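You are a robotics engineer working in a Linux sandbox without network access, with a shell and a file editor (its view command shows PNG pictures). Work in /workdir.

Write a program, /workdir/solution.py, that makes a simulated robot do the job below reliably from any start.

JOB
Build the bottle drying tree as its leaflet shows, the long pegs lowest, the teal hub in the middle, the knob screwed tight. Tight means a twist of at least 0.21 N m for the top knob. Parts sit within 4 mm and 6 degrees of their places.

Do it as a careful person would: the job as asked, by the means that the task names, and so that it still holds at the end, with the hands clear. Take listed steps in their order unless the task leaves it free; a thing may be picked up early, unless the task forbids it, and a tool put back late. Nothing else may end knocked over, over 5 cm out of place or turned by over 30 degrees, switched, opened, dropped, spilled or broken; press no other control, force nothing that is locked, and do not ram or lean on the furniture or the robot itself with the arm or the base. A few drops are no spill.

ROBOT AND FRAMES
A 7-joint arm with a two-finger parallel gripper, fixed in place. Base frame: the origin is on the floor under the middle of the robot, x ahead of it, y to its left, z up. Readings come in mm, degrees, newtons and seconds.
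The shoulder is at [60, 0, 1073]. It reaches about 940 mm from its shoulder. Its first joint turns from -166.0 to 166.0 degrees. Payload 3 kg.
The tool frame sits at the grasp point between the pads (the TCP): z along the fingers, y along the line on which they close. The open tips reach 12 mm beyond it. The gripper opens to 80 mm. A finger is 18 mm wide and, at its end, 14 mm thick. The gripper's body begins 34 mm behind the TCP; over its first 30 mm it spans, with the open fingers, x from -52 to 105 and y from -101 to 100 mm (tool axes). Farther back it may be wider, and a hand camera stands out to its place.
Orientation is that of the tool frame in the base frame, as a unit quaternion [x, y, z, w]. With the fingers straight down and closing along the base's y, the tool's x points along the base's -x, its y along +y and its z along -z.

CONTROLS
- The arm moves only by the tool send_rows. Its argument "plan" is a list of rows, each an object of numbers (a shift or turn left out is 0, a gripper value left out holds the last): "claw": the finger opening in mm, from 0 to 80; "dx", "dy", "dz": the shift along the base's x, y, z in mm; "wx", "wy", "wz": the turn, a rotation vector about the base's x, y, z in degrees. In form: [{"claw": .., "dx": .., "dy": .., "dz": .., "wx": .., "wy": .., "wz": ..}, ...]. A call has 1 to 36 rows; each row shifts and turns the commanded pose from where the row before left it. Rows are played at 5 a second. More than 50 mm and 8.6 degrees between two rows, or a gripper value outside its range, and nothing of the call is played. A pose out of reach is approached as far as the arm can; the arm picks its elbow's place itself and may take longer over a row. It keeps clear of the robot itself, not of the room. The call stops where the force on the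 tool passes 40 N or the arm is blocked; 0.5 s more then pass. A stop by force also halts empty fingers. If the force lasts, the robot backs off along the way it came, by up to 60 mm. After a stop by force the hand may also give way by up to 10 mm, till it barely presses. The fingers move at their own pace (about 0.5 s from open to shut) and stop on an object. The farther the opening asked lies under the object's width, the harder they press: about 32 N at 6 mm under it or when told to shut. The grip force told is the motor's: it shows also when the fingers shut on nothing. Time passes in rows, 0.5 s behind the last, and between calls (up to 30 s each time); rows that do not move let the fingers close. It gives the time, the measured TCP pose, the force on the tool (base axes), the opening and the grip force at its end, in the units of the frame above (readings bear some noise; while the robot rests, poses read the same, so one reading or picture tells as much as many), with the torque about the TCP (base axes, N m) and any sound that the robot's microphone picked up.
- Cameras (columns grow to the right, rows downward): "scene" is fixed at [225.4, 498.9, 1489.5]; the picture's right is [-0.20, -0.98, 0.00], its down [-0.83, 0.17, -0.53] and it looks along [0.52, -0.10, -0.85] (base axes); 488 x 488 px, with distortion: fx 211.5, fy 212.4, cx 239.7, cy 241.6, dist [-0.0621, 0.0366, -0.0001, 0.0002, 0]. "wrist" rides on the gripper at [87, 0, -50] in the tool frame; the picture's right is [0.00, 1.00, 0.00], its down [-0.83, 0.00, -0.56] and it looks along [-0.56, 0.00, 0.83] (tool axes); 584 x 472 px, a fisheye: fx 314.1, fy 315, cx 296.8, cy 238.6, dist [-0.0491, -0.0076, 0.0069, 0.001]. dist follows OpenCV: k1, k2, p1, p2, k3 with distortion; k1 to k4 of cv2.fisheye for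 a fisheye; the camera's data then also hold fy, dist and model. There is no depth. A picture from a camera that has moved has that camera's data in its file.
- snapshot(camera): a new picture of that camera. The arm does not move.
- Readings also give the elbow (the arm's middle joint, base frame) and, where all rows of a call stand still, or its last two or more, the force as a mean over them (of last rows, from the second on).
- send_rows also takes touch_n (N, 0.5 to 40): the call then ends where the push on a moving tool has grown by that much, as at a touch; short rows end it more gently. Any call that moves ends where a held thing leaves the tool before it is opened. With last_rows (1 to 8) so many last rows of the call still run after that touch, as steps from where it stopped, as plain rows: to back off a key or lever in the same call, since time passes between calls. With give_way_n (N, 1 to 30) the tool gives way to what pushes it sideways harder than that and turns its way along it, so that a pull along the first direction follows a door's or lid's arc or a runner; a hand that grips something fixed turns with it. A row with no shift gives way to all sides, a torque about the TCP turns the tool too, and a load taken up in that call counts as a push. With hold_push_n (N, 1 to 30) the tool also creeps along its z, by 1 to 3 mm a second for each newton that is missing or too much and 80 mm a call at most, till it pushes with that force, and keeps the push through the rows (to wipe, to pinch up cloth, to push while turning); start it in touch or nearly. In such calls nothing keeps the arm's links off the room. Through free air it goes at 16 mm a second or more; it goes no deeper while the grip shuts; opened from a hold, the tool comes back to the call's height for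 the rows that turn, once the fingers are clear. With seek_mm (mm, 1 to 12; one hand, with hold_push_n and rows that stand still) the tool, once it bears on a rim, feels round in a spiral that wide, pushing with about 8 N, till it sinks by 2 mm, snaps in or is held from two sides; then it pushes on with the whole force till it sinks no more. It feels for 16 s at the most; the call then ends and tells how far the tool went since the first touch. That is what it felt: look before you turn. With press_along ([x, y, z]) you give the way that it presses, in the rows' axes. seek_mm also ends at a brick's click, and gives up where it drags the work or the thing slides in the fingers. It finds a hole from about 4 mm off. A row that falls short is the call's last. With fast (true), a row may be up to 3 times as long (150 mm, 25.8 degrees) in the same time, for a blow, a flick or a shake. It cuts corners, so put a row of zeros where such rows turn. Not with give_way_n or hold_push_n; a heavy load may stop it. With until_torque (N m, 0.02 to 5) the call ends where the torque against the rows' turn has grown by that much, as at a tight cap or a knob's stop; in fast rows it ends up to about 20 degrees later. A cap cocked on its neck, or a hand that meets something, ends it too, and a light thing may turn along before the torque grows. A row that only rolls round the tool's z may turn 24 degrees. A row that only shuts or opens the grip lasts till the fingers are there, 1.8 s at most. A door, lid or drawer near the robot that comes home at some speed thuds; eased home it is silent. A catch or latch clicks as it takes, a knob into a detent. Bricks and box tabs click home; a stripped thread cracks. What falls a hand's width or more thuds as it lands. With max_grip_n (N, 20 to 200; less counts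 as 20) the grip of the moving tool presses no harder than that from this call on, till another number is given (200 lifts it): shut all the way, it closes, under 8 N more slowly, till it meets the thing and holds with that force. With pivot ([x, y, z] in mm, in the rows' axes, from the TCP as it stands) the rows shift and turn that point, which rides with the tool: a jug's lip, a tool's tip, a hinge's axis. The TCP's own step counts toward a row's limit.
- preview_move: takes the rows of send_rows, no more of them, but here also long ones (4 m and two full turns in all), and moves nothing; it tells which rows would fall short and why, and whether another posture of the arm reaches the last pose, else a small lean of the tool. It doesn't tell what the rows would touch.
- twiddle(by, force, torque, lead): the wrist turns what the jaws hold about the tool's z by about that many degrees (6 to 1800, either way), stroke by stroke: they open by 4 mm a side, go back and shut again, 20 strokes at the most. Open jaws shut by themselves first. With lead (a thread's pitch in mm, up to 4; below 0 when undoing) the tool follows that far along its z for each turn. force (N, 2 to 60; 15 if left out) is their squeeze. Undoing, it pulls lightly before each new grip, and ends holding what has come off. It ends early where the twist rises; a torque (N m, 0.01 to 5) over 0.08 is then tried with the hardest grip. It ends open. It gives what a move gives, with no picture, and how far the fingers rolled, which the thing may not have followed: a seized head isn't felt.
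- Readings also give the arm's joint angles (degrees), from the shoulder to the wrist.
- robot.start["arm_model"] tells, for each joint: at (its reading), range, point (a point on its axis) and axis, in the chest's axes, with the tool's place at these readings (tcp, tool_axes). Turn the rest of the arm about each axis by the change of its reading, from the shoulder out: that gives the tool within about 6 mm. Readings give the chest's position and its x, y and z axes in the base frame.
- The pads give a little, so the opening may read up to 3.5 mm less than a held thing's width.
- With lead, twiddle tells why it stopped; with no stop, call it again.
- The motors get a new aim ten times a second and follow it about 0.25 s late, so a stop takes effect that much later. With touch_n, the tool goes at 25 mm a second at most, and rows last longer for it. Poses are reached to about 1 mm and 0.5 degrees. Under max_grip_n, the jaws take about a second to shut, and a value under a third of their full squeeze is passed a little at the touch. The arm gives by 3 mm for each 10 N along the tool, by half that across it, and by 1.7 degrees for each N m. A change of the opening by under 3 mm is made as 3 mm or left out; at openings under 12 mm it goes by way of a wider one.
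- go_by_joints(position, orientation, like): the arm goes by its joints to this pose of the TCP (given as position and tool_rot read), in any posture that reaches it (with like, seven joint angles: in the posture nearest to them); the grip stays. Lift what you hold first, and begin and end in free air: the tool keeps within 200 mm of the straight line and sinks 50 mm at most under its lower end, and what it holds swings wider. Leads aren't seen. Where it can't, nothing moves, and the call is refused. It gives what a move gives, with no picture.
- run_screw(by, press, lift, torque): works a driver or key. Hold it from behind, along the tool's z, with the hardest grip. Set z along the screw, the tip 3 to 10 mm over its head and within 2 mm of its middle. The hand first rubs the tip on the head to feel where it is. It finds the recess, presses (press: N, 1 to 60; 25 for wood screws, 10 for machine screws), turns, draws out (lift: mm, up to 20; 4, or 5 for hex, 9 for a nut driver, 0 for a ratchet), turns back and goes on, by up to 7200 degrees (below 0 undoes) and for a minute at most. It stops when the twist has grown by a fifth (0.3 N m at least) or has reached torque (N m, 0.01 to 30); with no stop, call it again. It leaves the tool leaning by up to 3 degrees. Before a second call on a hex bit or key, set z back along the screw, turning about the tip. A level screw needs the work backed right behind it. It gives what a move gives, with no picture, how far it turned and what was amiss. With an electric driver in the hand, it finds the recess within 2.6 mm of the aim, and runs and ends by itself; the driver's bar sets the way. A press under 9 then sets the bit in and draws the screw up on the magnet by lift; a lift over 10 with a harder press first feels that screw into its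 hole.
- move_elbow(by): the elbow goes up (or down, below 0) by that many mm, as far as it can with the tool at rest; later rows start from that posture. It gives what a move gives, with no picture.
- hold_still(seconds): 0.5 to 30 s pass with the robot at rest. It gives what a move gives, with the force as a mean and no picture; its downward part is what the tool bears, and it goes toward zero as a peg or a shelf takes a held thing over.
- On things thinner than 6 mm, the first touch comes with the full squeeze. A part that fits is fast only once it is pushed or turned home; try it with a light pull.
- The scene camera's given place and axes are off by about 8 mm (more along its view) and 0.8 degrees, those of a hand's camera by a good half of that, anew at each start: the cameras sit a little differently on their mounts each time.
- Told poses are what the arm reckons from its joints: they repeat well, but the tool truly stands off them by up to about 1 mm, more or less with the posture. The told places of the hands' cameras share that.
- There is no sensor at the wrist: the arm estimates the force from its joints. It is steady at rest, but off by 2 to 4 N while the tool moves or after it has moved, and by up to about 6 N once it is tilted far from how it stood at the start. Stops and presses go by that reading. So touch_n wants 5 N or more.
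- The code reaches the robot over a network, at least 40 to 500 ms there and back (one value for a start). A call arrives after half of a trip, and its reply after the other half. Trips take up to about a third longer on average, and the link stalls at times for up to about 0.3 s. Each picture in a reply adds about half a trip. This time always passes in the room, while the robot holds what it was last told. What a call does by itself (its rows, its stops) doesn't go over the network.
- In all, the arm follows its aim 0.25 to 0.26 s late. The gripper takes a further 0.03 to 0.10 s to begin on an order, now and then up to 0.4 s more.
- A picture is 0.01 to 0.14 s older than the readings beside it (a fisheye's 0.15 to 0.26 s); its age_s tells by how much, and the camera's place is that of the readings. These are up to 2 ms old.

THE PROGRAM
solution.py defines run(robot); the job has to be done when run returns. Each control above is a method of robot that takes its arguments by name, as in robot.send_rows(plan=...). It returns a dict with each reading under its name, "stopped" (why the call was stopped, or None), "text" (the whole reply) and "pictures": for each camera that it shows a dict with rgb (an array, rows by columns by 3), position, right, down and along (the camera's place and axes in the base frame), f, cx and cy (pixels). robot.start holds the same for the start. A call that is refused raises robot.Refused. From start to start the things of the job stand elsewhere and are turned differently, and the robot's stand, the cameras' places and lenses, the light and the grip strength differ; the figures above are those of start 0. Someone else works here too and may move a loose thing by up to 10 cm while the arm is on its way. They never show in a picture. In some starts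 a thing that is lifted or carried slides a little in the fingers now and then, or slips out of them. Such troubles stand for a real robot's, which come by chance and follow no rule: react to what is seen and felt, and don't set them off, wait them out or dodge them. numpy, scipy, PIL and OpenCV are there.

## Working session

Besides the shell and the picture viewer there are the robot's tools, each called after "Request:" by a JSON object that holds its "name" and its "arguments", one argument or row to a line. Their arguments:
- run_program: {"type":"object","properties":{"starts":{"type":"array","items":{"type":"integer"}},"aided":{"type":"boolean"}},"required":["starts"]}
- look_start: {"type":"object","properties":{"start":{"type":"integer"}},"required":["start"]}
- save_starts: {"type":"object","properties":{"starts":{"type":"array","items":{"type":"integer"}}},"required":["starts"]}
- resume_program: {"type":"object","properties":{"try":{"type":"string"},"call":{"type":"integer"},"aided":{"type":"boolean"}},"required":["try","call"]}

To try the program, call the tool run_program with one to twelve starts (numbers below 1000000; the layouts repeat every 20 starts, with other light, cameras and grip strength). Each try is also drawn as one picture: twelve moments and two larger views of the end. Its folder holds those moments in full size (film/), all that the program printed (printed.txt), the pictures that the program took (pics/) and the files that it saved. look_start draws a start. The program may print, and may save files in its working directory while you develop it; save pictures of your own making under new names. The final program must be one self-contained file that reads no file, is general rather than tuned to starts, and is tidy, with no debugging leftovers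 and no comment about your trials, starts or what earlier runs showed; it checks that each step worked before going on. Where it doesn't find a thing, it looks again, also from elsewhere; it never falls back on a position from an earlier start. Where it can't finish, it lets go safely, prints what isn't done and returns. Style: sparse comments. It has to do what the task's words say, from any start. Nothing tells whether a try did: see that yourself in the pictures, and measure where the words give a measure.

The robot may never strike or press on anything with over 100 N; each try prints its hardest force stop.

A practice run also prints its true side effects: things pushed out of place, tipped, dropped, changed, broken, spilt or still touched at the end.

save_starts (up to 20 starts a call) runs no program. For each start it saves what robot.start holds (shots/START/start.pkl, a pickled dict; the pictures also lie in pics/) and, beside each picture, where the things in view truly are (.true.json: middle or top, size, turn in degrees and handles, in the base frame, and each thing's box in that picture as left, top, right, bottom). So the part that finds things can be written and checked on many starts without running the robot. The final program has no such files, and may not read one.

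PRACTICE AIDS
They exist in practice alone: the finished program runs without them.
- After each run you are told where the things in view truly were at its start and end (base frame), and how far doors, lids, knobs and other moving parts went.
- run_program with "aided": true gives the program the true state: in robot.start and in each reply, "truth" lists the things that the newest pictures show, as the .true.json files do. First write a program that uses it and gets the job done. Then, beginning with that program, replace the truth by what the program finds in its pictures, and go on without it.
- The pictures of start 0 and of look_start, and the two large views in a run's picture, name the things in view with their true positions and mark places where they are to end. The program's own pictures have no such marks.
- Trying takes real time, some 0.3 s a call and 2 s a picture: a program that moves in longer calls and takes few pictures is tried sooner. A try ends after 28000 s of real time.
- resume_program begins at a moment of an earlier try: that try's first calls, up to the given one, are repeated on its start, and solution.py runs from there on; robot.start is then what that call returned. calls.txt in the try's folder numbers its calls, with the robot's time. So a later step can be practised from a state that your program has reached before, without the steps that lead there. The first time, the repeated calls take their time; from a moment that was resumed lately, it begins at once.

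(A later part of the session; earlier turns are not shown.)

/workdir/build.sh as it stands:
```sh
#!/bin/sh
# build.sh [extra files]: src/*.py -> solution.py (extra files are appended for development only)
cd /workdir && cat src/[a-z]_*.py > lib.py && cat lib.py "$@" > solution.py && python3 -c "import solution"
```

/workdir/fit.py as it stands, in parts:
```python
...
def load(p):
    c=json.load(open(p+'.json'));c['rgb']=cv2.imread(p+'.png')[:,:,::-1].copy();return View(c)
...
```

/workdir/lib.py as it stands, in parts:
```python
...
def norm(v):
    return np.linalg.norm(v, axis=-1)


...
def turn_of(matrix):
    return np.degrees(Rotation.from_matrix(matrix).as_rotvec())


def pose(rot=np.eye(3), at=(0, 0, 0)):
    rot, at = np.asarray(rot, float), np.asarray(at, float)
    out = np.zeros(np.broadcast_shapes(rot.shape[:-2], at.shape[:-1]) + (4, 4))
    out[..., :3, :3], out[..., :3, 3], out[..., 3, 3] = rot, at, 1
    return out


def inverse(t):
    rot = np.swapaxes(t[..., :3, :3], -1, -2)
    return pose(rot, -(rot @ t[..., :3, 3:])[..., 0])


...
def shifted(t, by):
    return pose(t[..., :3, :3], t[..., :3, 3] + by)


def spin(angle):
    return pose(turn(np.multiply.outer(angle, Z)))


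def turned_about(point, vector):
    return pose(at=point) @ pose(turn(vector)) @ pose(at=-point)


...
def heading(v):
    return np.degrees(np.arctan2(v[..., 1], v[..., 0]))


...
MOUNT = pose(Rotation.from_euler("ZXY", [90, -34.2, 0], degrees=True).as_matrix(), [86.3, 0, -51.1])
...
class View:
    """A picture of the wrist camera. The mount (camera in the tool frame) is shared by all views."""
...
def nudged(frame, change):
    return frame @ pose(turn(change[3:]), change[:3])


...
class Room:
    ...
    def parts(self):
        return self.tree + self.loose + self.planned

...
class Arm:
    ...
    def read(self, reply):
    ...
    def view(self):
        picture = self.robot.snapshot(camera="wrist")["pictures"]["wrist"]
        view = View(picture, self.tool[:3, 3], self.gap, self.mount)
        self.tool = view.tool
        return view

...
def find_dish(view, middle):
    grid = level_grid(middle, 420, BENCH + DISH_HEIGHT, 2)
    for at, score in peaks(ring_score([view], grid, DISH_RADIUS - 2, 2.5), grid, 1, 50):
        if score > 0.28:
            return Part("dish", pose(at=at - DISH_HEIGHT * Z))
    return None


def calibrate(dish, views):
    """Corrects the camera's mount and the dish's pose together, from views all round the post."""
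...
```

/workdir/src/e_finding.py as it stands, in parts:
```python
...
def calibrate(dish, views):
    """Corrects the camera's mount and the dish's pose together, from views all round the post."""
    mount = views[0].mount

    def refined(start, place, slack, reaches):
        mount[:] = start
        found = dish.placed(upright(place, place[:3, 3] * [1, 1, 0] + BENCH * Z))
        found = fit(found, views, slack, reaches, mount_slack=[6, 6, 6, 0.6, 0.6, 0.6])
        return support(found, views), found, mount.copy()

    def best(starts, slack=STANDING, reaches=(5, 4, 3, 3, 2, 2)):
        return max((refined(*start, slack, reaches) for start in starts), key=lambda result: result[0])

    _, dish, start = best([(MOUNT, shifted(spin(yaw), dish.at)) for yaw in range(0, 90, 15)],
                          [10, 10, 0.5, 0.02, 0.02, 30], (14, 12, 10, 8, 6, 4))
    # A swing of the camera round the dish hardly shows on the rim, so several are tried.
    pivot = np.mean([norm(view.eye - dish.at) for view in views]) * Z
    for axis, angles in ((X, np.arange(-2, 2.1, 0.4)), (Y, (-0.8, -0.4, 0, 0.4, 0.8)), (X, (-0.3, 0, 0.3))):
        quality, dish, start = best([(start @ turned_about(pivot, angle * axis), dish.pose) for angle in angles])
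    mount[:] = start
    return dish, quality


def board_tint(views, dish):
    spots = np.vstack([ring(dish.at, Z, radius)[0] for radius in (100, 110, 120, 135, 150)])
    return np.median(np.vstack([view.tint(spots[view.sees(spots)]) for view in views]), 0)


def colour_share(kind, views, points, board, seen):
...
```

```bash
cd /workdir; cat src/f_planning.py
```

```text
# ---------------------------------------------------------------- choosing grips

STAND_OFF, LIFT = 50.0, 45.0


def open_width(kind):
    return WIDTH[kind] + 22


def backed(tools, by=STAND_OFF):
    return shifted(tools, -by * tools[..., :3, 2])


def symmetries(kind):
    return spin(np.arange(0.0, 360, 90 if kind in HUBS else 15))


def grips_for(kind, fallen=False):
    """Tool poses in the part's frame, each with a cost.

    An option gives the tool's pitch, its depth under the part's top, how far it stays back, and the cost.
    """
    if kind in HUBS:
        options = [(0, 9, 0, 0), (0, 3, 0, 15), (20, 8, 0, 6), (-20, 8, 0, 6), (-38, 10, 0, 10), (-57, 14, 0, 4)]
        odd = [(57, 12, 0, 10)] + [(pitch, 48, 8, 20) for pitch in (-150, -120, 120, 150, 180)]
    elif kind == "knob":
        options = [(0, 7.5, 0, 0), (-35, 6, 0, 10), (-20, 6, 0, 10), (15, 6, 0, 10)]
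        odd = [(pitch, 11 + 5 * (abs(pitch) > 120), 0, 10) for pitch in (-150, -115, -90, -65, 65, 90, 115, 150, 180)]
    else:
        options = [(pitch, min(34, (28 - 6.5 * abs(np.sin(np.radians(pitch)))) / np.cos(np.radians(pitch))) - less, 0,
                    abs(pitch + 10) / 8 + 25 * (pitch < -45) + 2 * less)
                   for pitch in (-62, -50, -42, -32, -20, -10, 0, 12, 24, 36, 48) for less in (0, 5)]
        odd = [(side * pitch, depth, back, 25 + back + abs(pitch - 90) / 3 + abs(depth - 25) / 5 + 20 * (depth < 25))
               for side in (1, -1) for depth in (16, *np.linspace(25, LENGTH[kind] - 14, 4))
               for pitch, back in ((90, 0), (90, 7), (78, 8.6), (68, 3), (68, 9.4), (58, 11), (106, 9), (122, 11))]
    between_sockets = 45 * (kind == "white")
    return [(backed(pose(fingers_down(between_sockets, pitch), (LENGTH[kind] - depth) * Z), back), cost)
            for pitch, depth, back, cost in options + odd * fallen]


def effort(arm, stations, opening, skip=(), held=None):
    """Joint angles at the first of the stations, and a cost for passing them all (inf: impossible).

    A held part counts at the last station only.
    """
    q, spare, free = arm.rate(stations[0], opening, skip=skip)
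    for tools in stations[1:]:
        good = (spare > 0) & (free > 2)
        if good.any():
            _, also_spare, also_free = arm.rate(tools[good], opening, held if tools is stations[-1] else None, skip, q[good])
            spare[good], free[good] = np.minimum(spare[good], also_spare), np.minimum(free[good], also_free)
    cost = 30 * np.exp(-np.maximum(spare, 0) / 8) + 60 * np.exp(-np.maximum(free - 2, 0) / 4)
    return q, np.where((spare > 0) & (free > 2), cost, np.inf)


class Seat:
    """Places where a part may go, moving along their z.

    Heights count from there: the part begins to enter at entry and is safely in under inside. A part that slides
    home by itself may be let go as high as that.
    """

    def __init__(self, kind, places, entry, inside, slides=False):
        self.kind, self.places, self.entry, self.inside = kind, np.reshape(places, (-1, 4, 4)), entry, inside
        self.axis = self.places[0, :3, 2]
        stops, margins = lattice(np.arange(0, inside - 4 if slides else 1, 3), (35, 14) if kind in PEGS else (20,)).T
        self.manners = np.c_[entry + margins, stops]
        self.manner_cost = 0.5 * stops + np.maximum(stops - 60, 0) + margins.max() - margins

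    def homes(self, grip):
        """The poses in which the part may end, and a cost for each."""
        homes = (self.places[:, None] @ symmetries(self.kind)).reshape(-1, 4, 4)
        askew = self.kind == "knob" and angle_between(grip[:3, 2], -Z) > 3.5
        return homes, np.full(len(homes), np.inf if askew else 0.0)

    def ways_in(self, arm, grip):
        """For each home: its pose, the heights at which to hover and to let go, joint angles and cost."""
        homes, liking = self.homes(grip)
        tools = np.repeat(homes @ grip, len(self.manners), 0)
        hover, last = (shifted(tools, np.outer(np.tile(heights, len(homes)), self.axis)) for heights in self.manners.T)
        halfway = shifted(last, (hover - last)[:, :3, 3] / 2)
        q, cost = effort(arm, [last, hover, halfway, backed(last), backed(last, 25)], open_width(self.kind) + 8)
        cost = cost.reshape(len(homes), -1) + self.manner_cost
        best = cost.argmin(1)
        return homes, self.manners[best], q[np.arange(len(homes)) * len(self.manners) + best], cost.min(1) + liking


class Rest(Seat):
    """Free spots on the board that stay easy to reach. A part is set down as upright (a peg: as flat) as the hand can."""

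    def __init__(self, kind, arm):
        room, lying = arm.room, kind in PEGS
        spots = np.array([room.spot(*at) for at in lattice(np.arange(-240, 241, 20), np.arange(-175, 30, 25))])
        spots = spots[norm(spots - room.dish.at) > 165]
        frames = (pose(at=spots)[:, None] @ spin(np.arange(0.0, 360, 30))).reshape(-1, 4, 4)
        footprint, balls = carry(frames, np.outer(np.linspace(-0.5, 0.5, 5), lying * LENGTH[kind] * X)), room.balls()
        free = np.min([cdist(points[:, :2], balls[:, :2]) - balls[:, 3] for points in np.swapaxes(footprint, 0, 1)], (0, 2))
        free -= 50 if kind in HUBS else 20
        frames, free = frames[free > 5], free[free > 5]
        if not len(frames):
            raise Trouble(f"there is no room to set a {NAME[kind]} down")
        tools = frames @ pose(fingers_down(0), [lying * (25 - LENGTH[kind] / 2), 0, 15])
        with room.foreseen(0 if lying else len(TIERS)):
            cost = effort(arm, [tools, backed(tools)], open_width(kind))[1]
        if not lying:
            cost = np.repeat(cost.reshape(-1, 12).min(1), 12)
        cost = np.minimum(cost, 100) + 20 * np.exp(-free / 15)
        best = np.argsort(cost)[:72]
        super().__init__(kind, frames[best], 6, 12)
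        self.cost = cost[best]

    def homes(self, grip):
        leans = np.arange(-165, 181, 15)
        cost = 3.0 * abs(abs(leans) - 90 * (self.kind in PEGS))
        leans = pose(turn(np.outer(leans, grip[:3, 1])))
        cost[angle_between((leans @ grip)[:, :3, 2], -Z) > 60] = np.inf
        best = np.argsort(cost)[:3]
        leans = spin(180 - heading(leans[best, :3, 2])) @ leans[best]
        leans = shifted(leans, -LENGTH[self.kind] / 2 * leans[:, :3, 2] * [1, 1, 0] - np.outer(Part(self.kind, leans).lowest, Z))
        return (self.places[:, None] @ leans).reshape(-1, 4, 4), (self.cost[:, None] + cost[best]).ravel()


def ways_to_take(arm, part, grip):
    """Poses in which the part may be taken, with joint angles and cost.

    These are its turns that look the same, and for a lying peg also those into which the closing fingers swing it.
    """
    places, opening = part.pose @ symmetries(part.kind), open_width(part.kind)
    tips = carry(places @ grip, lattice([-9, 9], [-opening / 2 - 14, opening / 2 + 14], [12]))[..., 2].min(1) - 0.5
    places, liking = places[tips > part.lowest], 30.0 * (tips < BENCH)[tips > part.lowest]
    if not len(places):
        return places, places, liking
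    if part.kind in PEGS and abs(part.tilt - 90) < 25:
        swings = np.array([0, -17, 17, -33, 33])
        places = (turned_about(part.at + grip[2, 3] * part.axis, np.outer(swings, Z))[:, None] @ places).reshape(-1, 4, 4)
        balls, swung = arm.room.balls([part]), carry(places, part.shape.balls[:, :3])
        free = (cdist(swung.reshape(-1, 3), balls[:, :3]) - balls[:, 3]).reshape(len(places), -1).min(1) - PEG_RADIUS
        liking = np.where(free > min(free[0], 2) - 0.1, (abs(swings)[:, None] + liking).ravel(), np.inf)
    tools, held = places @ grip, Part(part.kind, inverse(grip)) if part.fallen else None
    q, cost = effort(arm, [tools, backed(tools), backed(tools, 22), shifted(tools, LIFT * Z)], opening, [part], held)
    return places, q, cost + liking + 0.01 * abs(q - arm.joints).sum(1)


def choose(arm, parts, seats):
    """The hardest seat that can be filled, as (cost, seat, part, the part's turned pose, grip), or None."""
    best = {}
    for grip, liking in grips_for(seats[0].kind, any(part.fallen for part in parts)):
        takes = [(part, *ways_to_take(arm, part, grip)) for part in parts]
        takes = [take for take in takes if np.isfinite(take[3]).any()]
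        for seat in seats if takes else ():
            q_put, put = seat.ways_in(arm, grip)[2:]
            for part, places, q_take, take in takes:
                cost = liking + take + (put + 0.03 * abs(q_take[:, None] - q_put).sum(2)).min(1)
                if cost.min() < best.get(seat, [np.inf])[0]:
                    best[seat] = cost.min(), seat, part, places[cost.argmin()], grip
    return max(best.values(), key=lambda plan: plan[0], default=None)
```

```bash
cd /workdir; cat src/g_job.py
```

```text
# ---------------------------------------------------------------- looking round

class Lookout:
    """Keeps the room's record in step with what the camera shows."""

    def __init__(self, arm):
        self.arm, self.room, self.board = arm, arm.room, None

    def find_base(self):
        arm, room = self.arm, self.room
        scene, foot = arm.robot.start["pictures"]["scene"], arm.kinematics.shoulder * [1, 1, 0] + BENCH * Z
        aim = scene["position"] + np.multiply(scene["along"], (BENCH - scene["position"][2]) / scene["along"][2])
        for swing, reach in ((0, 600), (20, 640), (-20, 640), (0, 520), (45, 600), (-45, 600)):
            room.origin, room.dish, room.back = None, None, turn((heading(aim - foot) + swing) * Z)[:, 0]
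            room.dish = find_dish(arm.look_at(foot + reach * room.back, 420), foot + reach * room.back)
            if room.dish is None:
                continue
            room.origin, room.back = room.dish.at, unit(room.dish.at - foot)
            views = [arm.look_at(room.origin + up * Z, distance, yaw, pitch) for up, distance, yaw, pitch in
                     ((60, 280, 0, -8), (120, 200, -65, -8), (170, 150, 0, -20), (120, 200, 65, -8), (110, 220, 0, 15))]
            room.dish, quality = calibrate(room.dish, views)
            if quality > 0.5:
                faces = (room.dish.pose @ symmetries("white"))[:, :3, 0]
                room.origin, room.back = room.dish.at, unit(faces[np.argmax(faces @ room.back)] * [1, 1, 0])
                self.board = board_tint(views, room.dish)
                return
            arm.mount[:] = MOUNT
        raise Trouble("the base was not found")

    def move_tree(self, place):
        change = place @ inverse(self.room.dish.pose)
        for part in self.room.tree:
            part.pose = change @ part.pose

    def find_tree_again(self):
        arm, room = self.arm, self.room
        for yaw in (0, -50, 50):
            rim = find_dish(arm.look_at(room.dish.at, 460, yaw), room.dish.at)
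            if rim is None:
                continue
            self.move_tree(shifted(room.dish.pose, rim.at - room.dish.at))
            views = [arm.look_at(room.dish.at + 110 * Z, 240, side, -8) for side in (-60, 0, 60)]
            tree = settle(assembly(room.dish, room.tree[1:]), views, yaws=range(-45, 45, 5))
            if support(tree, views) > 0.4:
                return self.move_tree(tree.pose)
        raise Trouble("the base was not found")

    def drift(self, view):
        """How far the tree, seen from here, stands from its place in the record; None if it isn't there."""
        room, held = self.room, self.arm.held
        tree, others = assembly(room.dish, room.hubs), [*room.pegs.values(), held.placed(view.tool @ held.pose)]
        seen = fit(tree, [view], [2, 2, 0.01, 0.01, 0.01, 0.01], (6, 4, 3, 2, 2), others)
        return seen.at - tree.at if support(seen, [view], others) > 0.3 else None

    def sight(self, part, views=()):
        """The part as the pictures show it in about that place, or None. On doubt it is looked at from elsewhere."""
        views, others = list(views), self.room.around(part)
        for yaw in (0, -55, 55):
            if yaw or not views:
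                views.append(self.arm.look_at(part.middle, 200, yaw, -10))
            seen = refit(part, views, others)
            if is_there(seen, views, self.board, others):
                return seen
        return None

    def missing(self, kind):
        wanted = sum((hub == kind) + 4 * (peg == kind) for hub, peg in TIERS) + (kind == "knob")
        return wanted - sum(part.kind == kind for part in [*self.room.parts, self.arm.held] if part)

    def record(self, part):
        room = self.room
        room.loose.append(part)
        if part.sunk and not part.fallen:
            room.holes = [hole for hole in room.holes if norm(hole.at - part.at) > 15] + [part]

    def search(self, first=False):
        """Finds the parts that are not accounted for, standing or fallen."""
        arm, room, views, tried = self.arm, self.room, [], []
        for number, (back, *angle) in enumerate(((-70, 350, 0, -10), (-30, 300, 40, -20), (-150, 380, -40, -15))):
            latest = [arm.look_at(room.spot(right, back), *angle) for right in (-270, -100, 100, 270)]
            views += latest
            for kind in filter(self.missing, NAME):
                for part in find_standing(kind, latest, room, self.board):
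                    part = self.missing(kind) and (part if first else self.sight(part))
                    if part:
                        self.record(part)
            if arm.lost_at is not None and any(map(self.missing, NAME)):
                under = arm.lost_at * [1, 1, 0] + BENCH * Z
                views += [arm.look_at(under, 280, 25 * number + yaw, -25) for yaw in (-70, 20)]
            if arm.lost_at is not None or number == 2:
                for kind in filter(self.missing, NAME):
                    self.search_fallen(kind, views, tried)
            if not any(map(self.missing, NAME)):
                return

    def search_fallen(self, kind, views, tried):
        arm, room = self.arm, self.room
        grids = [level_grid(room.dish.at, 480 if up < 45 else 130, BENCH + up, 3) for up in range(-6, 200, 12)]
        spots = stray_spots(kind, views, room, self.board, grids, room.origin if arm.lost_at is None else arm.lost_at)
        for spot in [spot for spot in spots if all(was != kind or norm(spot - at) > 30 for was, at in tried)][:4]:
            tried.append((kind, spot))
            close = [arm.look_at(spot, 200, yaw, pitch) for yaw, pitch in ((0, -25), (-60, 0), (60, 0))]
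            grids = [level_grid(spot, 45, spot[2] + up, 1.5) for up in range(-30, 31, 3)]
            marks = stray_spots(kind, close, room, self.board, grids, spot)
            part = marks and find_fallen(kind, marks[0], close, self.board, room.parts)
            if part:
                self.record(part)
            if not self.missing(kind):
                return


# ---------------------------------------------------------------- the job

NUDGES = np.array([0 * X, 0 * X, X, -X, Y, -Y])
SNUG, TIGHT = 0.15, 0.4


class Job:
    def __init__(self, robot):
        self.robot, self.room = robot, Room()
        self.arm = Arm(robot, self.room)
        self.lookout = Lookout(self.arm)
        self.written_off, self.tree_moved, self.tight = {}, False, False

    # seats

    def hub_seat(self, level):
        height = COLLAR + level * HUB_HEIGHT
        return Seat(TIERS[level][0], shifted(self.room.dish.pose, height * Z), STUD_TOP - height, STUD_TOP - height - 26, True)

    def knob_seat(self):
        height = COLLAR + len(TIERS) * HUB_HEIGHT
        return Seat("knob", shifted(self.room.dish.pose, height * Z), STUD_TOP - height, STUD_TOP - height - 2.4)

    def parking(self, kind):
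        """A free hole of the rack for a peg, the board for other parts."""
        holes = [hole.pose for hole in self.room.holes
                 if hole.kind == kind and all(norm(part.at - hole.at) > 15 for part in self.room.loose)]
        return Seat(kind, holes, RACK_HEIGHT, RACK_HEIGHT - 12) if holes else Rest(kind, self.arm)

    # handling

    def stock(self, kind):
        """The loose parts of a kind; those that have gone missing are searched for."""
        missing = self.lookout.missing
        if missing(kind) > self.written_off.get(kind, 0) or all(part.kind != kind for part in self.room.loose):
            self.lookout.search()
            self.written_off = {other: missing(other) for other in NAME}
        parts = [part for part in self.room.loose if part.kind == kind]
        if not parts:
            raise Trouble(f"no {NAME[kind]} was found")
        return parts

    def take(self, part, place, grip):
        arm, room, kind = self.arm, self.room, part.kind
        arm.travel(backed(place @ grip), open_width(kind))
        seen = self.lookout.sight(part, [arm.view()])
        if seen is None:
            room.loose = [other for other in room.loose if other is not part and not (part.sunk and other.kind == kind)]
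            room.holes = [hole for hole in room.holes if hole is not part]
            raise Trouble(f"the {NAME[kind]} was no longer where it had been")
        part.pose = place if part.fallen else seen.pose @ inverse(part.pose) @ place
        goal = part.pose @ grip
        if max(apart(arm.tool, backed(goal))) > 15:
            arm.travel(backed(goal), open_width(kind))
        room.loose.remove(part)
        arm.move(backed(goal, 40), goal, step=5, touch_n=14)
        if apart(arm.tool, goal)[0] < 3.5:
            arm.grip(0)
        if abs(arm.gap - WIDTH[kind]) > 4:
            arm.lost_at = part.middle
            self.let_go(kind)
            raise Trouble(f"the fingers missed the {NAME[kind]}")
        arm.held = Part(kind, inverse(arm.tool) @ part.pose)
        arm.move(shifted(arm.tool, LIFT * (part.axis if part.sunk else Z)), step=12)
        self.check_hand()

    def fetch(self, seats):
        """Takes up a part for one of the seats, after setting it aside if need be. Returns that seat."""
        arm, kind = self.arm, seats[0].kind
        for _ in range(5):
            parts = self.stock(kind)
            fallen = [part for part in parts if part.fallen]
            if fallen and self.set_aside(fallen, self.parking(kind)):
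                continue
            plan = choose(arm, fallen or [part for part in parts if norm(part.at - self.room.dish.at) < 165], seats)
            if not plan and fallen and kind in PEGS and self.set_aside(fallen, Rest(kind, arm)):
                continue
            plan = plan or choose(arm, parts, seats)
            if plan:
                self.take(*plan[2:])
                return plan[1]
            if not self.set_aside(parts, self.parking(kind)):
                break
        raise Trouble(f"there is no way to take a {NAME[kind]} to its place")

    def check_hand(self):
        """Looks how the held part sits in the fingers."""
        view = self.arm.view()
        self.arm.held = find_in_hand(self.arm.held, view, self.lookout.board) or self.arm.held
        return view

    def bring(self, seat):
        """Carries the held part to over its seat. Returns its pose when home, and the heights to hover and let go at."""
        arm = self.arm
        for _ in range(3):
            grip = inverse(arm.held.pose)
            homes, heights, q, cost = seat.ways_in(arm, grip)
            best = np.argmin(cost + 0.03 * abs(q - arm.joints).sum(1))
            if np.isinf(cost[best]):
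                raise Trouble(f"the {NAME[seat.kind]} could not be put in as it was held")
            arm.travel(shifted(homes[best] @ grip, heights[best, 0] * seat.axis))
            view = self.check_hand()
            if max(apart(grip, inverse(arm.held.pose))) < 4:
                break
        drift = self.lookout.drift(view) if seat.places[0, 2, 3] > BENCH + 10 else 0 * Z
        if drift is None:
            self.tree_moved = True
            raise Trouble("the base was no longer where it had been")
        return shifted(homes[best], drift), *heights[best]

    def put(self, seat):
        """Brings the held part into the seat and keeps hold of it. Returns its pose when home."""
        arm = self.arm

        def go(level, **options):
            return arm.move(shifted(aim, level * seat.axis) @ inverse(arm.held.pose), **options)

        def height():
            return ((arm.tool @ arm.held.pose)[:3, 3] - aim[:3, 3]) @ seat.axis

        for nudge in NUDGES * (1.3 if seat.kind == "knob" else 2):
            home, hover, stop = self.bring(seat)
            aim = shifted(home, seat.places[0, :3, :3] @ nudge)
            if not go(seat.entry + 3, step=4, touch_n=10):
                go(stop or -6, step=2, touch_n=10)
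            if abs(height() - stop) > 3:
                self.check_hand()
            if stop + 3 < height() < seat.inside and seat.kind != "knob":
                go(stop or -3, step=2, touch_n=20)
            if -4.5 < height() < seat.inside:
                return home
            go(hover, step=8)
        raise Trouble(f"the {NAME[seat.kind]} would not go in")

    def let_go(self, kind):
        arm, self.arm.held = self.arm, None
        arm.grip(open_width(kind) + 8)
        arm.move(backed(arm.tool))

    def set_down(self, seat):
        part = Part(seat.kind, self.put(seat), 0 if isinstance(seat, Rest) else RACK_HEIGHT)
        self.let_go(seat.kind)
        if part.fallen:
            self.arm.lost_at = part.middle
        else:
            self.lookout.record(part)

    def set_aside(self, parts, seat):
        """Moves one of the parts to that seat, where it is easier to take. Returns whether that could be done."""
        plan = choose(self.arm, parts, [seat])
        if plan:
            self.take(*plan[2:])
            self.set_down(plan[1])
        return bool(plan)

    def empty_hand(self):
        arm = self.arm
        for seat_for in (self.parking, lambda kind: Rest(kind, self.arm)):
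            if arm.held:
                with suppress(Trouble):
                    self.set_down(seat_for(arm.held.kind))
        if arm.held:
            with suppress(Trouble):
                arm.move(shifted(arm.tool, (BENCH - arm.held.placed(arm.tool @ arm.held.pose).lowest) * Z), step=4, touch_n=8)
                arm.lost_at = arm.tool[:3, 3]
                self.let_go(arm.held.kind)

    # steps

    def mount_hub(self, level):
        lookout, seat = self.lookout, self.hub_seat(level)
        hub = lookout.missing(seat.kind) and lookout.sight(Part(seat.kind, seat.places[0]))
        if not hub:
            self.fetch([seat])
            self.put(seat)
            self.let_go(seat.kind)
            hub = lookout.sight(Part(seat.kind, seat.places[0]), [self.arm.view()])
        if not hub or abs(hub.at[2] - seat.places[0, 2, 3]) > 3.5:
            self.arm.lost_at = self.room.dish.at
            raise Trouble(f"the {NAME[seat.kind]} is not down on the post")
        self.room.hubs.append(hub.placed(upright(hub.pose, seat.places[0, :3, 3])))

    def make_room(self):
        """Moves away the parts from which the growing tree would keep the hand."""
        for tiers, seat in enumerate([self.hub_seat(1), self.hub_seat(2), self.knob_seat()], 1):
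            parts = self.stock(seat.kind)
            with self.room.foreseen(tiers):
                plan = choose(self.arm, parts, [seat])
                easy = plan and ways_to_take(self.arm, plan[2], plan[4])[2].min() < 45
            if not easy:
                self.set_aside(parts, self.parking(seat.kind))

    def square_hub(self, level):
        """Turns a hub to the middle of its play on the post, by the peg that the hand holds in it."""
        arm, room = self.arm, self.room
        askew = turn_of(room.hubs[level].pose[:3, :3] @ room.dish.pose[:3, :3].T)[2]
        if abs(askew) > 1.2:
            arm.move(turned_about(room.dish.at, -(askew + np.sign(askew)) * Z) @ arm.tool, step=1, touch_n=12)
            for part in [room.hubs[level]] + [peg for (tier, _), peg in room.pegs.items() if tier == level]:
                part.pose = turned_about(room.dish.at, -askew * Z) @ part.pose

    def mount_peg(self, level):
        arm, room = self.arm, self.room
        hub, kind = room.hubs[level], TIERS[level][1]
        seats = {Seat(kind, hub.pose @ socket_pose(hub.kind, number), SOCKET_DEPTH, SOCKET_DEPTH - 12): number
                 for number in range(4) if (level, number) not in room.pegs}
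        seat = self.fetch(list(seats))
        self.put(seat)
        self.square_hub(level)
        self.let_go(kind)
        view = arm.view()
        if not self.check_peg(level, seats[seat], [view]):
            raise Trouble(f"the {NAME[kind]} did not stay home in its socket")
        hub.pose = upright(refit(hub, [view], room.around(hub)).pose, hub.at)

    def check_peg(self, level, number, views):
        """Whether the socket holds its peg; the record is set to what is seen."""
        room, peg = self.room, seated_peg(level, self.room.hubs[level], number)
        room.pegs.pop((level, number), None)
        seen = self.lookout.sight(peg, views)
        if seen is None:
            self.arm.lost_at = peg.middle
        elif (seen.at - peg.at) @ peg.axis > 4:
            room.loose.append(seen)
        else:
            room.pegs[level, number] = seen
        return (level, number) in room.pegs

    def reach_knob(self, depth):
        """Puts the open fingers round the knob on the post, with room for the wrist to turn."""
        arm, knob = self.arm, self.room.knob
        tools = pose(fingers_down(np.arange(0.0, 360, 15)), knob.top - depth * Z)
        stations = [tools, turned_about(knob.at, -45 * Z) @ tools]
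        q, cost = effort(arm, stations, open_width("knob"), [knob])
        goal = tools[np.argmin(cost + 0.1 * abs(q - arm.joints).sum(1))]
        if apart(arm.tool, goal)[0] > 15:
            arm.travel(backed(goal), open_width("knob"))
        if arm.move(goal, step=4, touch_n=14):
            raise Trouble("something is in the way to the knob")

    def tighten(self):
        """The last turn, pressing down so that the loose base stays put. Returns whether the twist was felt."""
        arm = self.arm
        self.reach_knob(6)
        arm.grip(0)
        arm.follow(np.array([arm.tool] * 6), hold_push_n=9)
        turns = turned_about(self.room.knob.at, np.outer(np.arange(1, 25) * -1.5, Z))
        stopped = arm.follow(turns @ arm.tool, hold_push_n=9, until_torque=TIGHT)
        arm.follow(shifted(arm.tool, (0 if stopped else 3) * Z)[None], open_width("knob"))
        return "torque" in str(stopped)

    def mount_knob(self):
        arm, room, seat = self.arm, self.room, self.knob_seat()
        if not room.knob:
            self.fetch([seat])
            self.put(seat)
            room.knob, arm.held = Part("knob", arm.tool @ arm.held.pose), None
        pressed = False
        for _ in range(7):
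            if arm.gap > WIDTH["knob"] + 6:
                self.reach_knob(7.5)
            before = arm.tool[2, 3]
            reply = arm.read(self.robot.twiddle(by=1800, force=20, torque=SNUG, lead=THREAD_LEAD))
            room.knob.pose = shifted(room.knob.pose, (arm.tool[2, 3] - before) * Z)
            room.knob = self.lookout.sight(room.knob, [arm.view()])
            if room.knob is None:
                arm.lost_at = room.dish.at
                raise Trouble("the knob came off the post")
            if "twist" in str(reply["stopped"]) and room.knob.at[2] < seat.places[0, 2, 3] + 2.5:
                self.tight = pressed and abs(reply["fingers rolled"]) < 120 or self.tighten()
                if self.tight:
                    return self.let_go("knob")
                pressed = True
        self.let_go("knob")
        raise Trouble("the knob did not come tight")

    def inspect(self):
        views = [self.arm.look_at(self.room.dish.at + 130 * Z, 270, yaw, -15) for yaw in (-55, 55, 0)]
        for level, number in list(self.room.pegs):
            self.check_peg(level, number, views)

    def attempt(self, step, *arguments):
        """Runs a step, and again after trouble, until the same trouble keeps coming back."""
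        troubles = []
        while True:
            try:
                if self.tree_moved:
                    self.lookout.find_tree_again()
                    self.tree_moved = False
                return step(*arguments)
            except (Trouble, self.robot.Refused) as trouble:
                troubles.append(str(trouble))
                self.empty_hand()
                if len(troubles) == 8 or troubles.count(troubles[-1]) == 3:
                    raise Trouble(troubles[-1]) from None

    def open_sockets(self, level):
        return 4 - sum(tier == level for tier, _ in self.room.pegs)

    def left_to_do(self):
        left = []
        for level, (hub, peg) in enumerate(TIERS):
            left += [f"the {NAME[hub]} of tier {level + 1}"] * (level >= len(self.room.hubs))
            left += [f"{self.open_sockets(level)} of the {NAME[peg]}s of tier {level + 1}"] * bool(self.open_sockets(level))
        return left + ["screwing the knob tight"] * (not self.tight)

    def build(self):
        self.attempt(self.lookout.find_base)
        self.attempt(self.lookout.search, True)
        for _ in range(3):
            for level in range(len(TIERS)):
                if level == len(self.room.hubs):
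                    self.attempt(self.mount_hub, level)
                    if level == 0:
                        with suppress(Trouble):
                            self.attempt(self.make_room)
                for _ in range(self.open_sockets(level)):
                    self.attempt(self.mount_peg, level)
            if not self.tight:
                self.attempt(self.mount_knob)
            self.attempt(self.inspect)
            if not self.left_to_do():
                return
        raise Trouble("pegs keep coming out")


def run(robot):
    job = Job(robot)
    try:
        job.build()
        print("The drying tree is built and its knob is tight.")
    except Trouble as trouble:
        print(f"Stopped: {trouble}. Not done: {', '.join(job.left_to_do()) or 'the last look at the tree'}.")
```

```bash
cd /workdir; cat dev_log.py dev_drop.py dv.py t31.py t34.py t33.py
```

```text
# ---- development only
import pickle,time,sys,traceback
np.set_printoptions(suppress=True,precision=1,linewidth=200)
_T0=time.time();_VIEWS=[];_JOB=[];_TRUTH=[None]
def note(*a):
    with open('notes.txt','a') as f:
        print('%4.0f %4.0f v%d'%(time.time()-_T0,_JOB[0].arm.reply['time_s'],len(_VIEWS)-1),*[('%.2f'%x if isinstance(x,float) else x) for x in a],file=f)
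def _logged_view(self):
    t=self.tool[:3,3].copy();r=self.robot.snapshot(camera='wrist');v=View(r['pictures']['wrist'],t,self.gap,self.mount);self.tool=v.tool
    j=_JOB[0];p=dict(r['pictures']['wrist']);_TRUTH[0]=r.get('truth')
    _VIEWS.append(1);pickle.dump(dict(pic=p,tcp=t,gap=self.gap,mount=self.mount.copy(),held=self.held and (self.held.kind,self.held.pose),board=j.lookout.board,back=j.room.back,
        parts=[(q.kind,q.pose,q.sunk) for q in j.room.parts],truth=r.get('truth')),open('views.pkl','ab'))
    return v
Arm.view=_logged_view
def _wrap(owner,name,after=None,before=None):
    old=owner[name] if isinstance(owner,dict) else getattr(owner,name)
    def new(*a,**k):
        if before: before(*a,**k)
        r=old(*a,**k)
        if after: after(r,*a,**k)
        return r
    if isinstance(owner,dict): owner[name]=new
    else: setattr(owner,name,new)
def _read(self,reply):
    if _JOB:
        extra=[l for l in reply.get('text','').split('\n') if 'sound' in l or 'heard' in l];s=str(reply.get('stopped'))
        s='TOUCH' if 'as much as was asked' in s else s[:120];seat=getattr(_JOB[0],'_seat',None);h=''
        if seat and self.held:
            t=pose(Rotation.from_quat(reply['tool_rot']).as_matrix(),reply['position']);h='h=%.1f'%(((t@self.held.pose)[:3,3]-seat.places[0,:3,3])@seat.axis)
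        if reply.get('stopped') or extra or 'fingers rolled' in reply: note('   !',s,h,extra or '',np.array(reply['ft_force']),np.array(reply['position']),reply['finger_gap'],reply.get('fingers rolled',''),'q3 %.0f'%reply['joint angles'][2])
_wrap(Arm,'read',before=_read)
_wrap(Job,'__init__',lambda r,s,robot:_JOB.append(s))
def _true(p):
    T=[t for t in _TRUTH[0] or [] if norm(np.array(t['centre'])-p.middle)<14 and t['name']!='drip dish']
    return 'true d%s yaw %.0f'%(np.array(T[0]['centre'])-p.middle,(T[0]['yaw']-heading(_JOB[0].room.dish.pose[:3,0])+45)%90-45) if T else ''
def _yaw(p): return '%.1f'%turn_of(p.pose[:3,:3]@_JOB[0].room.dish.pose[:3,:3].T)[2] if p.kind in HUBS and p.fallen else ''
_G=globals()
_wrap(_G,'find_in_hand',lambda f,held,view,board:note('  hand',held.kind,*(('NONE',) if f is None else (f.at-held.at,f.top-held.top,'%.2f'%support(f.placed(view.tool@f.pose),[view]),_JOB[0].arm.gap,_true(f.placed(view.tool@f.pose))))))
_wrap(_G,'refit',lambda s,p,views,others:note('  refit',p.kind,len(views),s.middle-p.middle,'%.1f'%angle_between(s.axis,p.axis),_yaw(s),'s%.2f c%.2f'%(support(s,views,others),coloured(s,views,_JOB[0].lookout.board,others)),_true(s)))
_wrap(_G,'find_fallen',lambda p,kind,mark,*a:note('fallen',kind,mark,p and (p.middle,int(p.tilt),_true(p))))
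_wrap(_G,'calibrate',lambda r,*a:note('calibrated',r[0].at,heading(r[0].pose[:3,0]),r[1]))
_wrap(Lookout,'drift',lambda r,s,v:note('  drift',r))
_wrap(Lookout,'search',lambda r,s,*a:note('searched',{k:s.missing(k) for k in NAME if s.missing(k)}),lambda s,*a:note('search'))
_wrap(Job,'take',before=lambda s,part,place,grip:note('take',part.kind,part.at,'tilt %.0f pitch %.0f'%(part.tilt,np.degrees(np.arctan2(-(grip[:3,:3].T@Z)[0],-(grip[:3,:3].T@Z)[2])))))
def _put(s,seat): s._seat=seat;note('put',type(seat).__name__,seat.places[0,:3,3]-s.room.dish.at)
def _put_done(r,s,seat): s._seat=None;note('  in at %.1f'%(((s.arm.tool@s.arm.held.pose)[:3,3]-r[:3,3])@seat.axis))
_wrap(Job,'put',_put_done,_put)
_wrap(Job,'empty_hand',before=lambda s:note('TROUBLE',repr(sys.exc_info()[1])))
_wrap(Job,'square_hub',before=lambda s,l:abs(float(_yaw(s.room.hubs[l])))>1.2 and note('  square',_yaw(s.room.hubs[l])))
_wrap(Job,'tighten',lambda r,s:note('tightened',r))
_wrap(Job,'inspect',before=lambda s:note('inspect'))

_RNG=[];_DROPS=[0]
_travel=Arm.travel
def _dropping(self,goal,claw=None):
    if not _RNG: _RNG.append(np.random.default_rng(int(abs(self.robot.start['pictures']['scene']['position'][0])*1000)))
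    rng=_RNG[0]
    if self.held and _DROPS[0]<6 and type(getattr(_JOB[0],'_seat',None)) is Seat and _JOB[0]._seat.places[0,2,3]>772 and apart(self.tool,goal)[0]>30 and rng.random()<0.33:
        _DROPS[0]+=1;path=self.paced(list(self.route(goal,self.gap)),32);n=int(rng.integers(len(path)));total=len(path);path=np.concatenate([path,path[-1:],path[-1:]])[:n+3]
        before=np.concatenate([self.tool[None],path[:-1]])
        moves=np.c_[path[:,:3,3]-before[:,:3,3],turn_of(path[:,:3,:3]@np.swapaxes(before[:,:3,:3],1,2))]
        rows=[dict(zip(("dx","dy","dz","wx","wy","wz"),m.tolist())) for m in moves]
        rows[n]['claw']=WIDTH[self.held.kind]+14.
        for i in range(0,len(rows),36): self.read(self.robot.send_rows(plan=rows[i:i+36]))
        d=self.tool[:3,3]-self.room.dish.at
        note('DROPPED',self.held.kind,'row %d/%d r %.0f up %.0f'%(n,total,norm(d[:2]),d[2]))
        self.move(backed(self.tool,30),claw=60);self.grip(0)
    return _travel(self,goal,claw)
Arm.travel=_dropping
def _truth_odd(s,*a):
    for t in _TRUTH[0] or []:
        c=np.array(t['centre']);d=c-s.room.dish.at
        if t['name']!='drip dish' and t.get('tilt',0)>8 and not any(norm(c-p.middle)<8 for p in s.room.parts): _ODD[(t['name'],tuple(np.round(c/10)))]='%s %s r %.0f up %.0f tilt %.0f'%(t['name'],c,norm(d[:2]),d[2],t['tilt'])
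_ODD={};_SAID=set()
def _say(r,s):
    if _JOB[0].room.dish is None: return
    _truth_odd(_JOB[0])
    for k in set(_ODD)-_SAID: _SAID.add(k);note('   odd',_ODD[k])
_wrap(Arm,'view',_say)
from lib import *
import json,pickle,glob,time,sys
np.set_printoptions(suppress=True,precision=2,linewidth=170)
def loadv(p,mount,gap=80):
    c=json.load(open(p+'.json'));c['rgb']=cv2.imread(p+'.png')[:,:,::-1].copy()
    R=Rotation.from_matrix(np.column_stack([c[k] for k in ('right','down','along')])).as_matrix()@MOUNT[:3,:3].T
    return View(c,np.array(c['position'])-R@MOUNT[:3,3],gap,mount)
def rgb(v): return np.clip(v.image,0,255)[:,:,::-1]
def draw(v,P,sc=4,half=60,ctr=None,gamma=.7):
    a=v.project(P) if len(P) else np.zeros((0,2));c=np.round((a.min(0)+a.max(0))/2 if ctr is None else ctr).astype(int)
    hx,hy=(half,half) if np.isscalar(half) else half
    im=cv2.getRectSubPix(rgb(v).astype('uint8').copy(),(2*hx+1,2*hy+1),(float(c[0]),float(c[1])))
    im=cv2.resize((255*(im/255.)**gamma).astype('uint8'),None,fx=sc,fy=sc,interpolation=cv2.INTER_CUBIC)
    for q in (a-c+[hx,hy]+.5)*sc-.5: cv2.circle(im,(int(q[0]*16),int(q[1]*16)),16,(0,0,255),-1,cv2.LINE_AA,4)
    return im
def sheet(ims,cols,name='/workdir/pics/a.png'):
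    h=max(i.shape[0] for i in ims);w=max(i.shape[1] for i in ims)
    ims=[np.pad(i,((0,h-i.shape[0]),(0,w-i.shape[1]),(0,0))) for i in ims]
    while len(ims)%cols: ims.append(ims[0]*0)
    cv2.imwrite(name,np.vstack([np.hstack(ims[i:i+cols]) for i in range(0,len(ims),cols)]))
def label(im,t): cv2.putText(im,str(t),(3,14),0,.45,(0,255,255),1,cv2.LINE_AA);return im
def surveys():
    for f in sorted(glob.glob('/workdir/runs/01[23]_*/log.pkl')):
        D,L=pickle.load(open(f,'rb'));M=MOUNT.copy();T={}
        for l in L:
            for t in l[3]: T[(t['name'],tuple(np.round(np.array(t['centre'])/8)))]=t
        yield f.split('/')[-2],D,[View(l[2],l[0],l[1],M) for l in L if 'fy' in l[2] and l[2]['rgb'].shape[1]==584],list(T.values())
def stream(run):
    f=open(glob.glob(f'/workdir/runs/{run}*/views.pkl')[0],'rb');L=[]
    while True:
        try: L.append(pickle.load(f))
        except EOFError: return L
def V(d): return View(d['pic'],d['tcp'],d['gap'],d['mount'])
def parts(d): return [Part(*p) for p in d['parts']]
from dv import *
ims=[]
for run,i in (('019_start80',19),('019_start81',28),('019_start74',139),('019_start76',92)):
    L=stream(run);d=L[i];v=V(d);h=Part(*d['held']);a=h.placed(v.tool@h.pose);f=find_in_hand(h,v,d['board']);b=f.placed(v.tool@f.pose)
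    c=v.project(a.middle[None])[0]*0.5+v.project(a.top[None])[0]*0.5
    s=fit(a,[v],[0.7,0.5,0.7,0.4,0.4,0.4],(4,3,2,2),frame=v.tool)
    print(run,support(s,[v]),cap_score(s.kind,s.pose,v,d['board']),support(b,[v]),cap_score(s.kind,b.pose,v,d['board']))
    ims+=[draw(v,np.zeros((0,3)),3,(45,130),c),draw(v,v.outline(s)[0],3,(45,130),c),draw(v,v.outline(b)[0],3,(45,130),c)]
sheet(ims,6)
from dv import *
import lib
rng=np.random.default_rng(0);M0=MOUNT.copy()
for s in sys.argv[1:]:
    lib.MOUNT=M0
    f=open(glob.glob(f'/workdir/runs/{s}*/views.pkl')[0],'rb');L=[pickle.load(f) for _ in range(8)]
    M=M0.copy();views=[View(d['pic'],d['tcp'],d['gap'],M) for d in L[1:6]];v0=View(L[0]['pic'],L[0]['tcp'],L[0]['gap'],M)
    d,q=calibrate(parts(L[5])[0],views);T=M.copy();o=[]
    for k in range(8):
        n=rng.normal(0,1,6)*[7,7,7,.7,.7,.7];lib.MOUNT=nudged(T,n);M[:]=lib.MOUNT
        d0=find_dish(v0,d.at);d2,q2=calibrate(d0,views);e=norm((inverse(T)@M)[:3,3]);o.append('%.1f'%e if e<1 else 'BAD(%.1f %.2f/%.2f %s)'%(e,q2,q,n.round(1)))
    print(s,' '.join(o),flush=True)
from dv import *
for s in sys.argv[1:]:
    f=open(glob.glob(f'/workdir/runs/{s}*/views.pkl')[0],'rb');L=[pickle.load(f) for _ in range(8)]
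    M=L[7]['mount'].copy();views=[View(d['pic'],d['tcp'],d['gap'],M) for d in L[1:6]]
    e=inverse(MOUNT)@M;q0=support(parts(L[7])[0],views);t0=time.time()
    d,q=calibrate(parts(L[5])[0],views);g=inverse(MOUNT)@M
    print(s,'%.3f -> %.3f'%(q0,q),e[:3,3],'->',g[:3,3],turn_of(g[:3,:3]),d.at,'%.1f'%(heading(d.pose[:3,0])%90),'t%.0f'%(time.time()-t0),flush=True)
```

```bash
cd /workdir; python3 - <<'E'
p='src/e_finding.py';s=open(p).read()
a=s.index('    _, dish, start = best([(MOUNT, shifted');b=s.index('    mount[:] = start\n    return dish, quality')
s=s[:a]+'''    # A swing of the camera round the dish hardly shows on the rim, so several are tried.
    pivot = np.mean([norm(view.eye - dish.at) for view in views]) * Z
    swings = [turned_about(pivot, angle * axis) for axis in (X, Y) for angle in (-3, -2, -1.4, -0.8, -0.4, 0.4, 0.8, 1.4, 2, 3)]
    shifts = [pose(at=by * axis) for axis in (X, Y, Z) for by in (-12, -6, 6, 12)]
    quality, dish, start = best([(MOUNT @ shift, shifted(spin(yaw), dish.at)) for yaw in (0, 30, 60) for shift in shifts[:8]],
                                [10, 10, 0.5, 0.02, 0.02, 30], (14, 12, 10, 8, 6, 4, 3, 2))
    for _ in range(6):
        result = best([(start @ change, dish.pose) for change in swings + shifts] +
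                      [(start, dish.pose @ spin(yaw)) for yaw in (-20, -10, 0, 10, 20, 45)])
        gain, (quality, dish, start) = result[0] - quality, result
        if gain < 0.005:
            break
'''+s[b:]
open(p,'w').write(s)
E
./build.sh; (time python3 t34.py 019_start72 019_start75 019_start83 018_start61) > a.txt 2>&1 & (python3 t34.py 019_start78 019_start80 018_start65 018_start69 > b.txt 2>&1); wait; cat a.txt b.txt
```

```text
019_start72 0.1 0.1 0.1 0.1 0.1 0.1 0.1 0.0
019_start75 BAD(12.3 0.53/0.75 [12.6  9.2  2.5 -0.8 -0.   0.5]) 0.0 0.1 BAD(12.2 0.51/0.75 [11.1  9.2  4.4 -1.5  0.   0.5]) 0.0 0.1 0.1 BAD(7.6 0.58/0.75 [-2.  11.  -3.  -0.5  0.2  0.7])
019_start83 0.0 0.0 0.1 0.0 BAD(6.1 0.60/0.78 [ 5.5  5.9  0.5 -1.  -0.1 -0.5]) 0.0 0.1 0.0
018_start61 0.0 0.0 0.1 0.0 0.1 0.0 0.0 0.0

real	3m50.411s
user	3m48.679s
sys	0m0.235s
019_start78 0.0 0.0 0.0 0.0 0.0 0.0 0.1 0.1
019_start80 BAD(8.7 0.51/0.72 [12.6  9.2  2.5 -0.8 -0.   0.5]) 0.0 0.0 BAD(11.4 0.50/0.72 [11.1  9.2  4.4 -1.5  0.   0.5]) 0.0 BAD(12.9 0.50/0.72 [ 0.3 14.   1.3 -0.4 -0.3 -0.8]) 0.0 0.0
018_start65 0.1 0.0 0.1 0.0 0.0 0.0 0.0 0.5
018_start69 0.0 0.0 0.0 0.0 0.0 0.0 0.0 0.0
```

```bash
cd /workdir; cat > t35.py <<'E'
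from dv import *
import lib
M0=MOUNT.copy()
for s,n in (('019_start75',[12.6,9.2,2.5,-.8,0,.5]),('019_start75',[-2,11,-3,-.5,.2,.7]),('019_start83',[5.5,5.9,.5,-1,-.1,-.5]),('019_start80',[.3,14,1.3,-.4,-.3,-.8]),('019_start80',[11.1,9.2,4.4,-1.5,0,.5])):
    lib.MOUNT=M0
    f=open(glob.glob(f'/workdir/runs/{s}*/views.pkl')[0],'rb');L=[pickle.load(f) for _ in range(8)]
    M=M0.copy();views=[View(d['pic'],d['tcp'],d['gap'],M) for d in L[1:6]];v0=View(L[0]['pic'],L[0]['tcp'],L[0]['gap'],M)
    d,q=calibrate(parts(L[5])[0],views);T=M.copy()
    lib.MOUNT=nudged(T,np.array(n));M[:]=lib.MOUNT
    d0=find_dish(v0,d.at);d2,q2=calibrate(d0,views);e=inverse(T)@M
    print(s,q,q2,e[:3,3],turn_of(e[:3,:3]),d0.at-d.at,d2.at-d.at,(heading(d2.pose[:3,0])-heading(d.pose[:3,0])+45)%90-45,flush=True)
E
python3 t35.py
```

```text
019_start75 0.7520793993951127 0.7520778251692085 [0.01 0.04 0.01] [ 0.01 -0.    0.01] [-2.   20.    0.38] [ 0.   -0.01  0.01] -0.05256313297208948
019_start75 0.7520793993951127 0.5769643372493899 [-2.52  6.46  2.71] [0.19 0.41 0.31] [10.   14.    0.38] [3.33 5.22 0.29] 10.69323145109314
019_start83 0.7835935701725748 0.6018772377294539 [0.08 5.46 2.25] [ 0.08  0.11 -0.04] [ 8.   10.   -0.16] [3.46 4.56 0.33] 2.602966810367178
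019_start80 0.7209431749495868 0.5160746136523939 [-5.25 10.34  4.08] [0.19 0.07 0.1 ] [16.   14.    0.75] [10.56  3.83  0.81] 2.357352498783996
019_start80 0.7209431749495868 0.5046035251802566 [9.65 8.36 3.29] [ 0.2  -0.14 -0.11] [ 8.   20.    0.75] [-0.45 11.71  0.83] -2.3860880110521805
```

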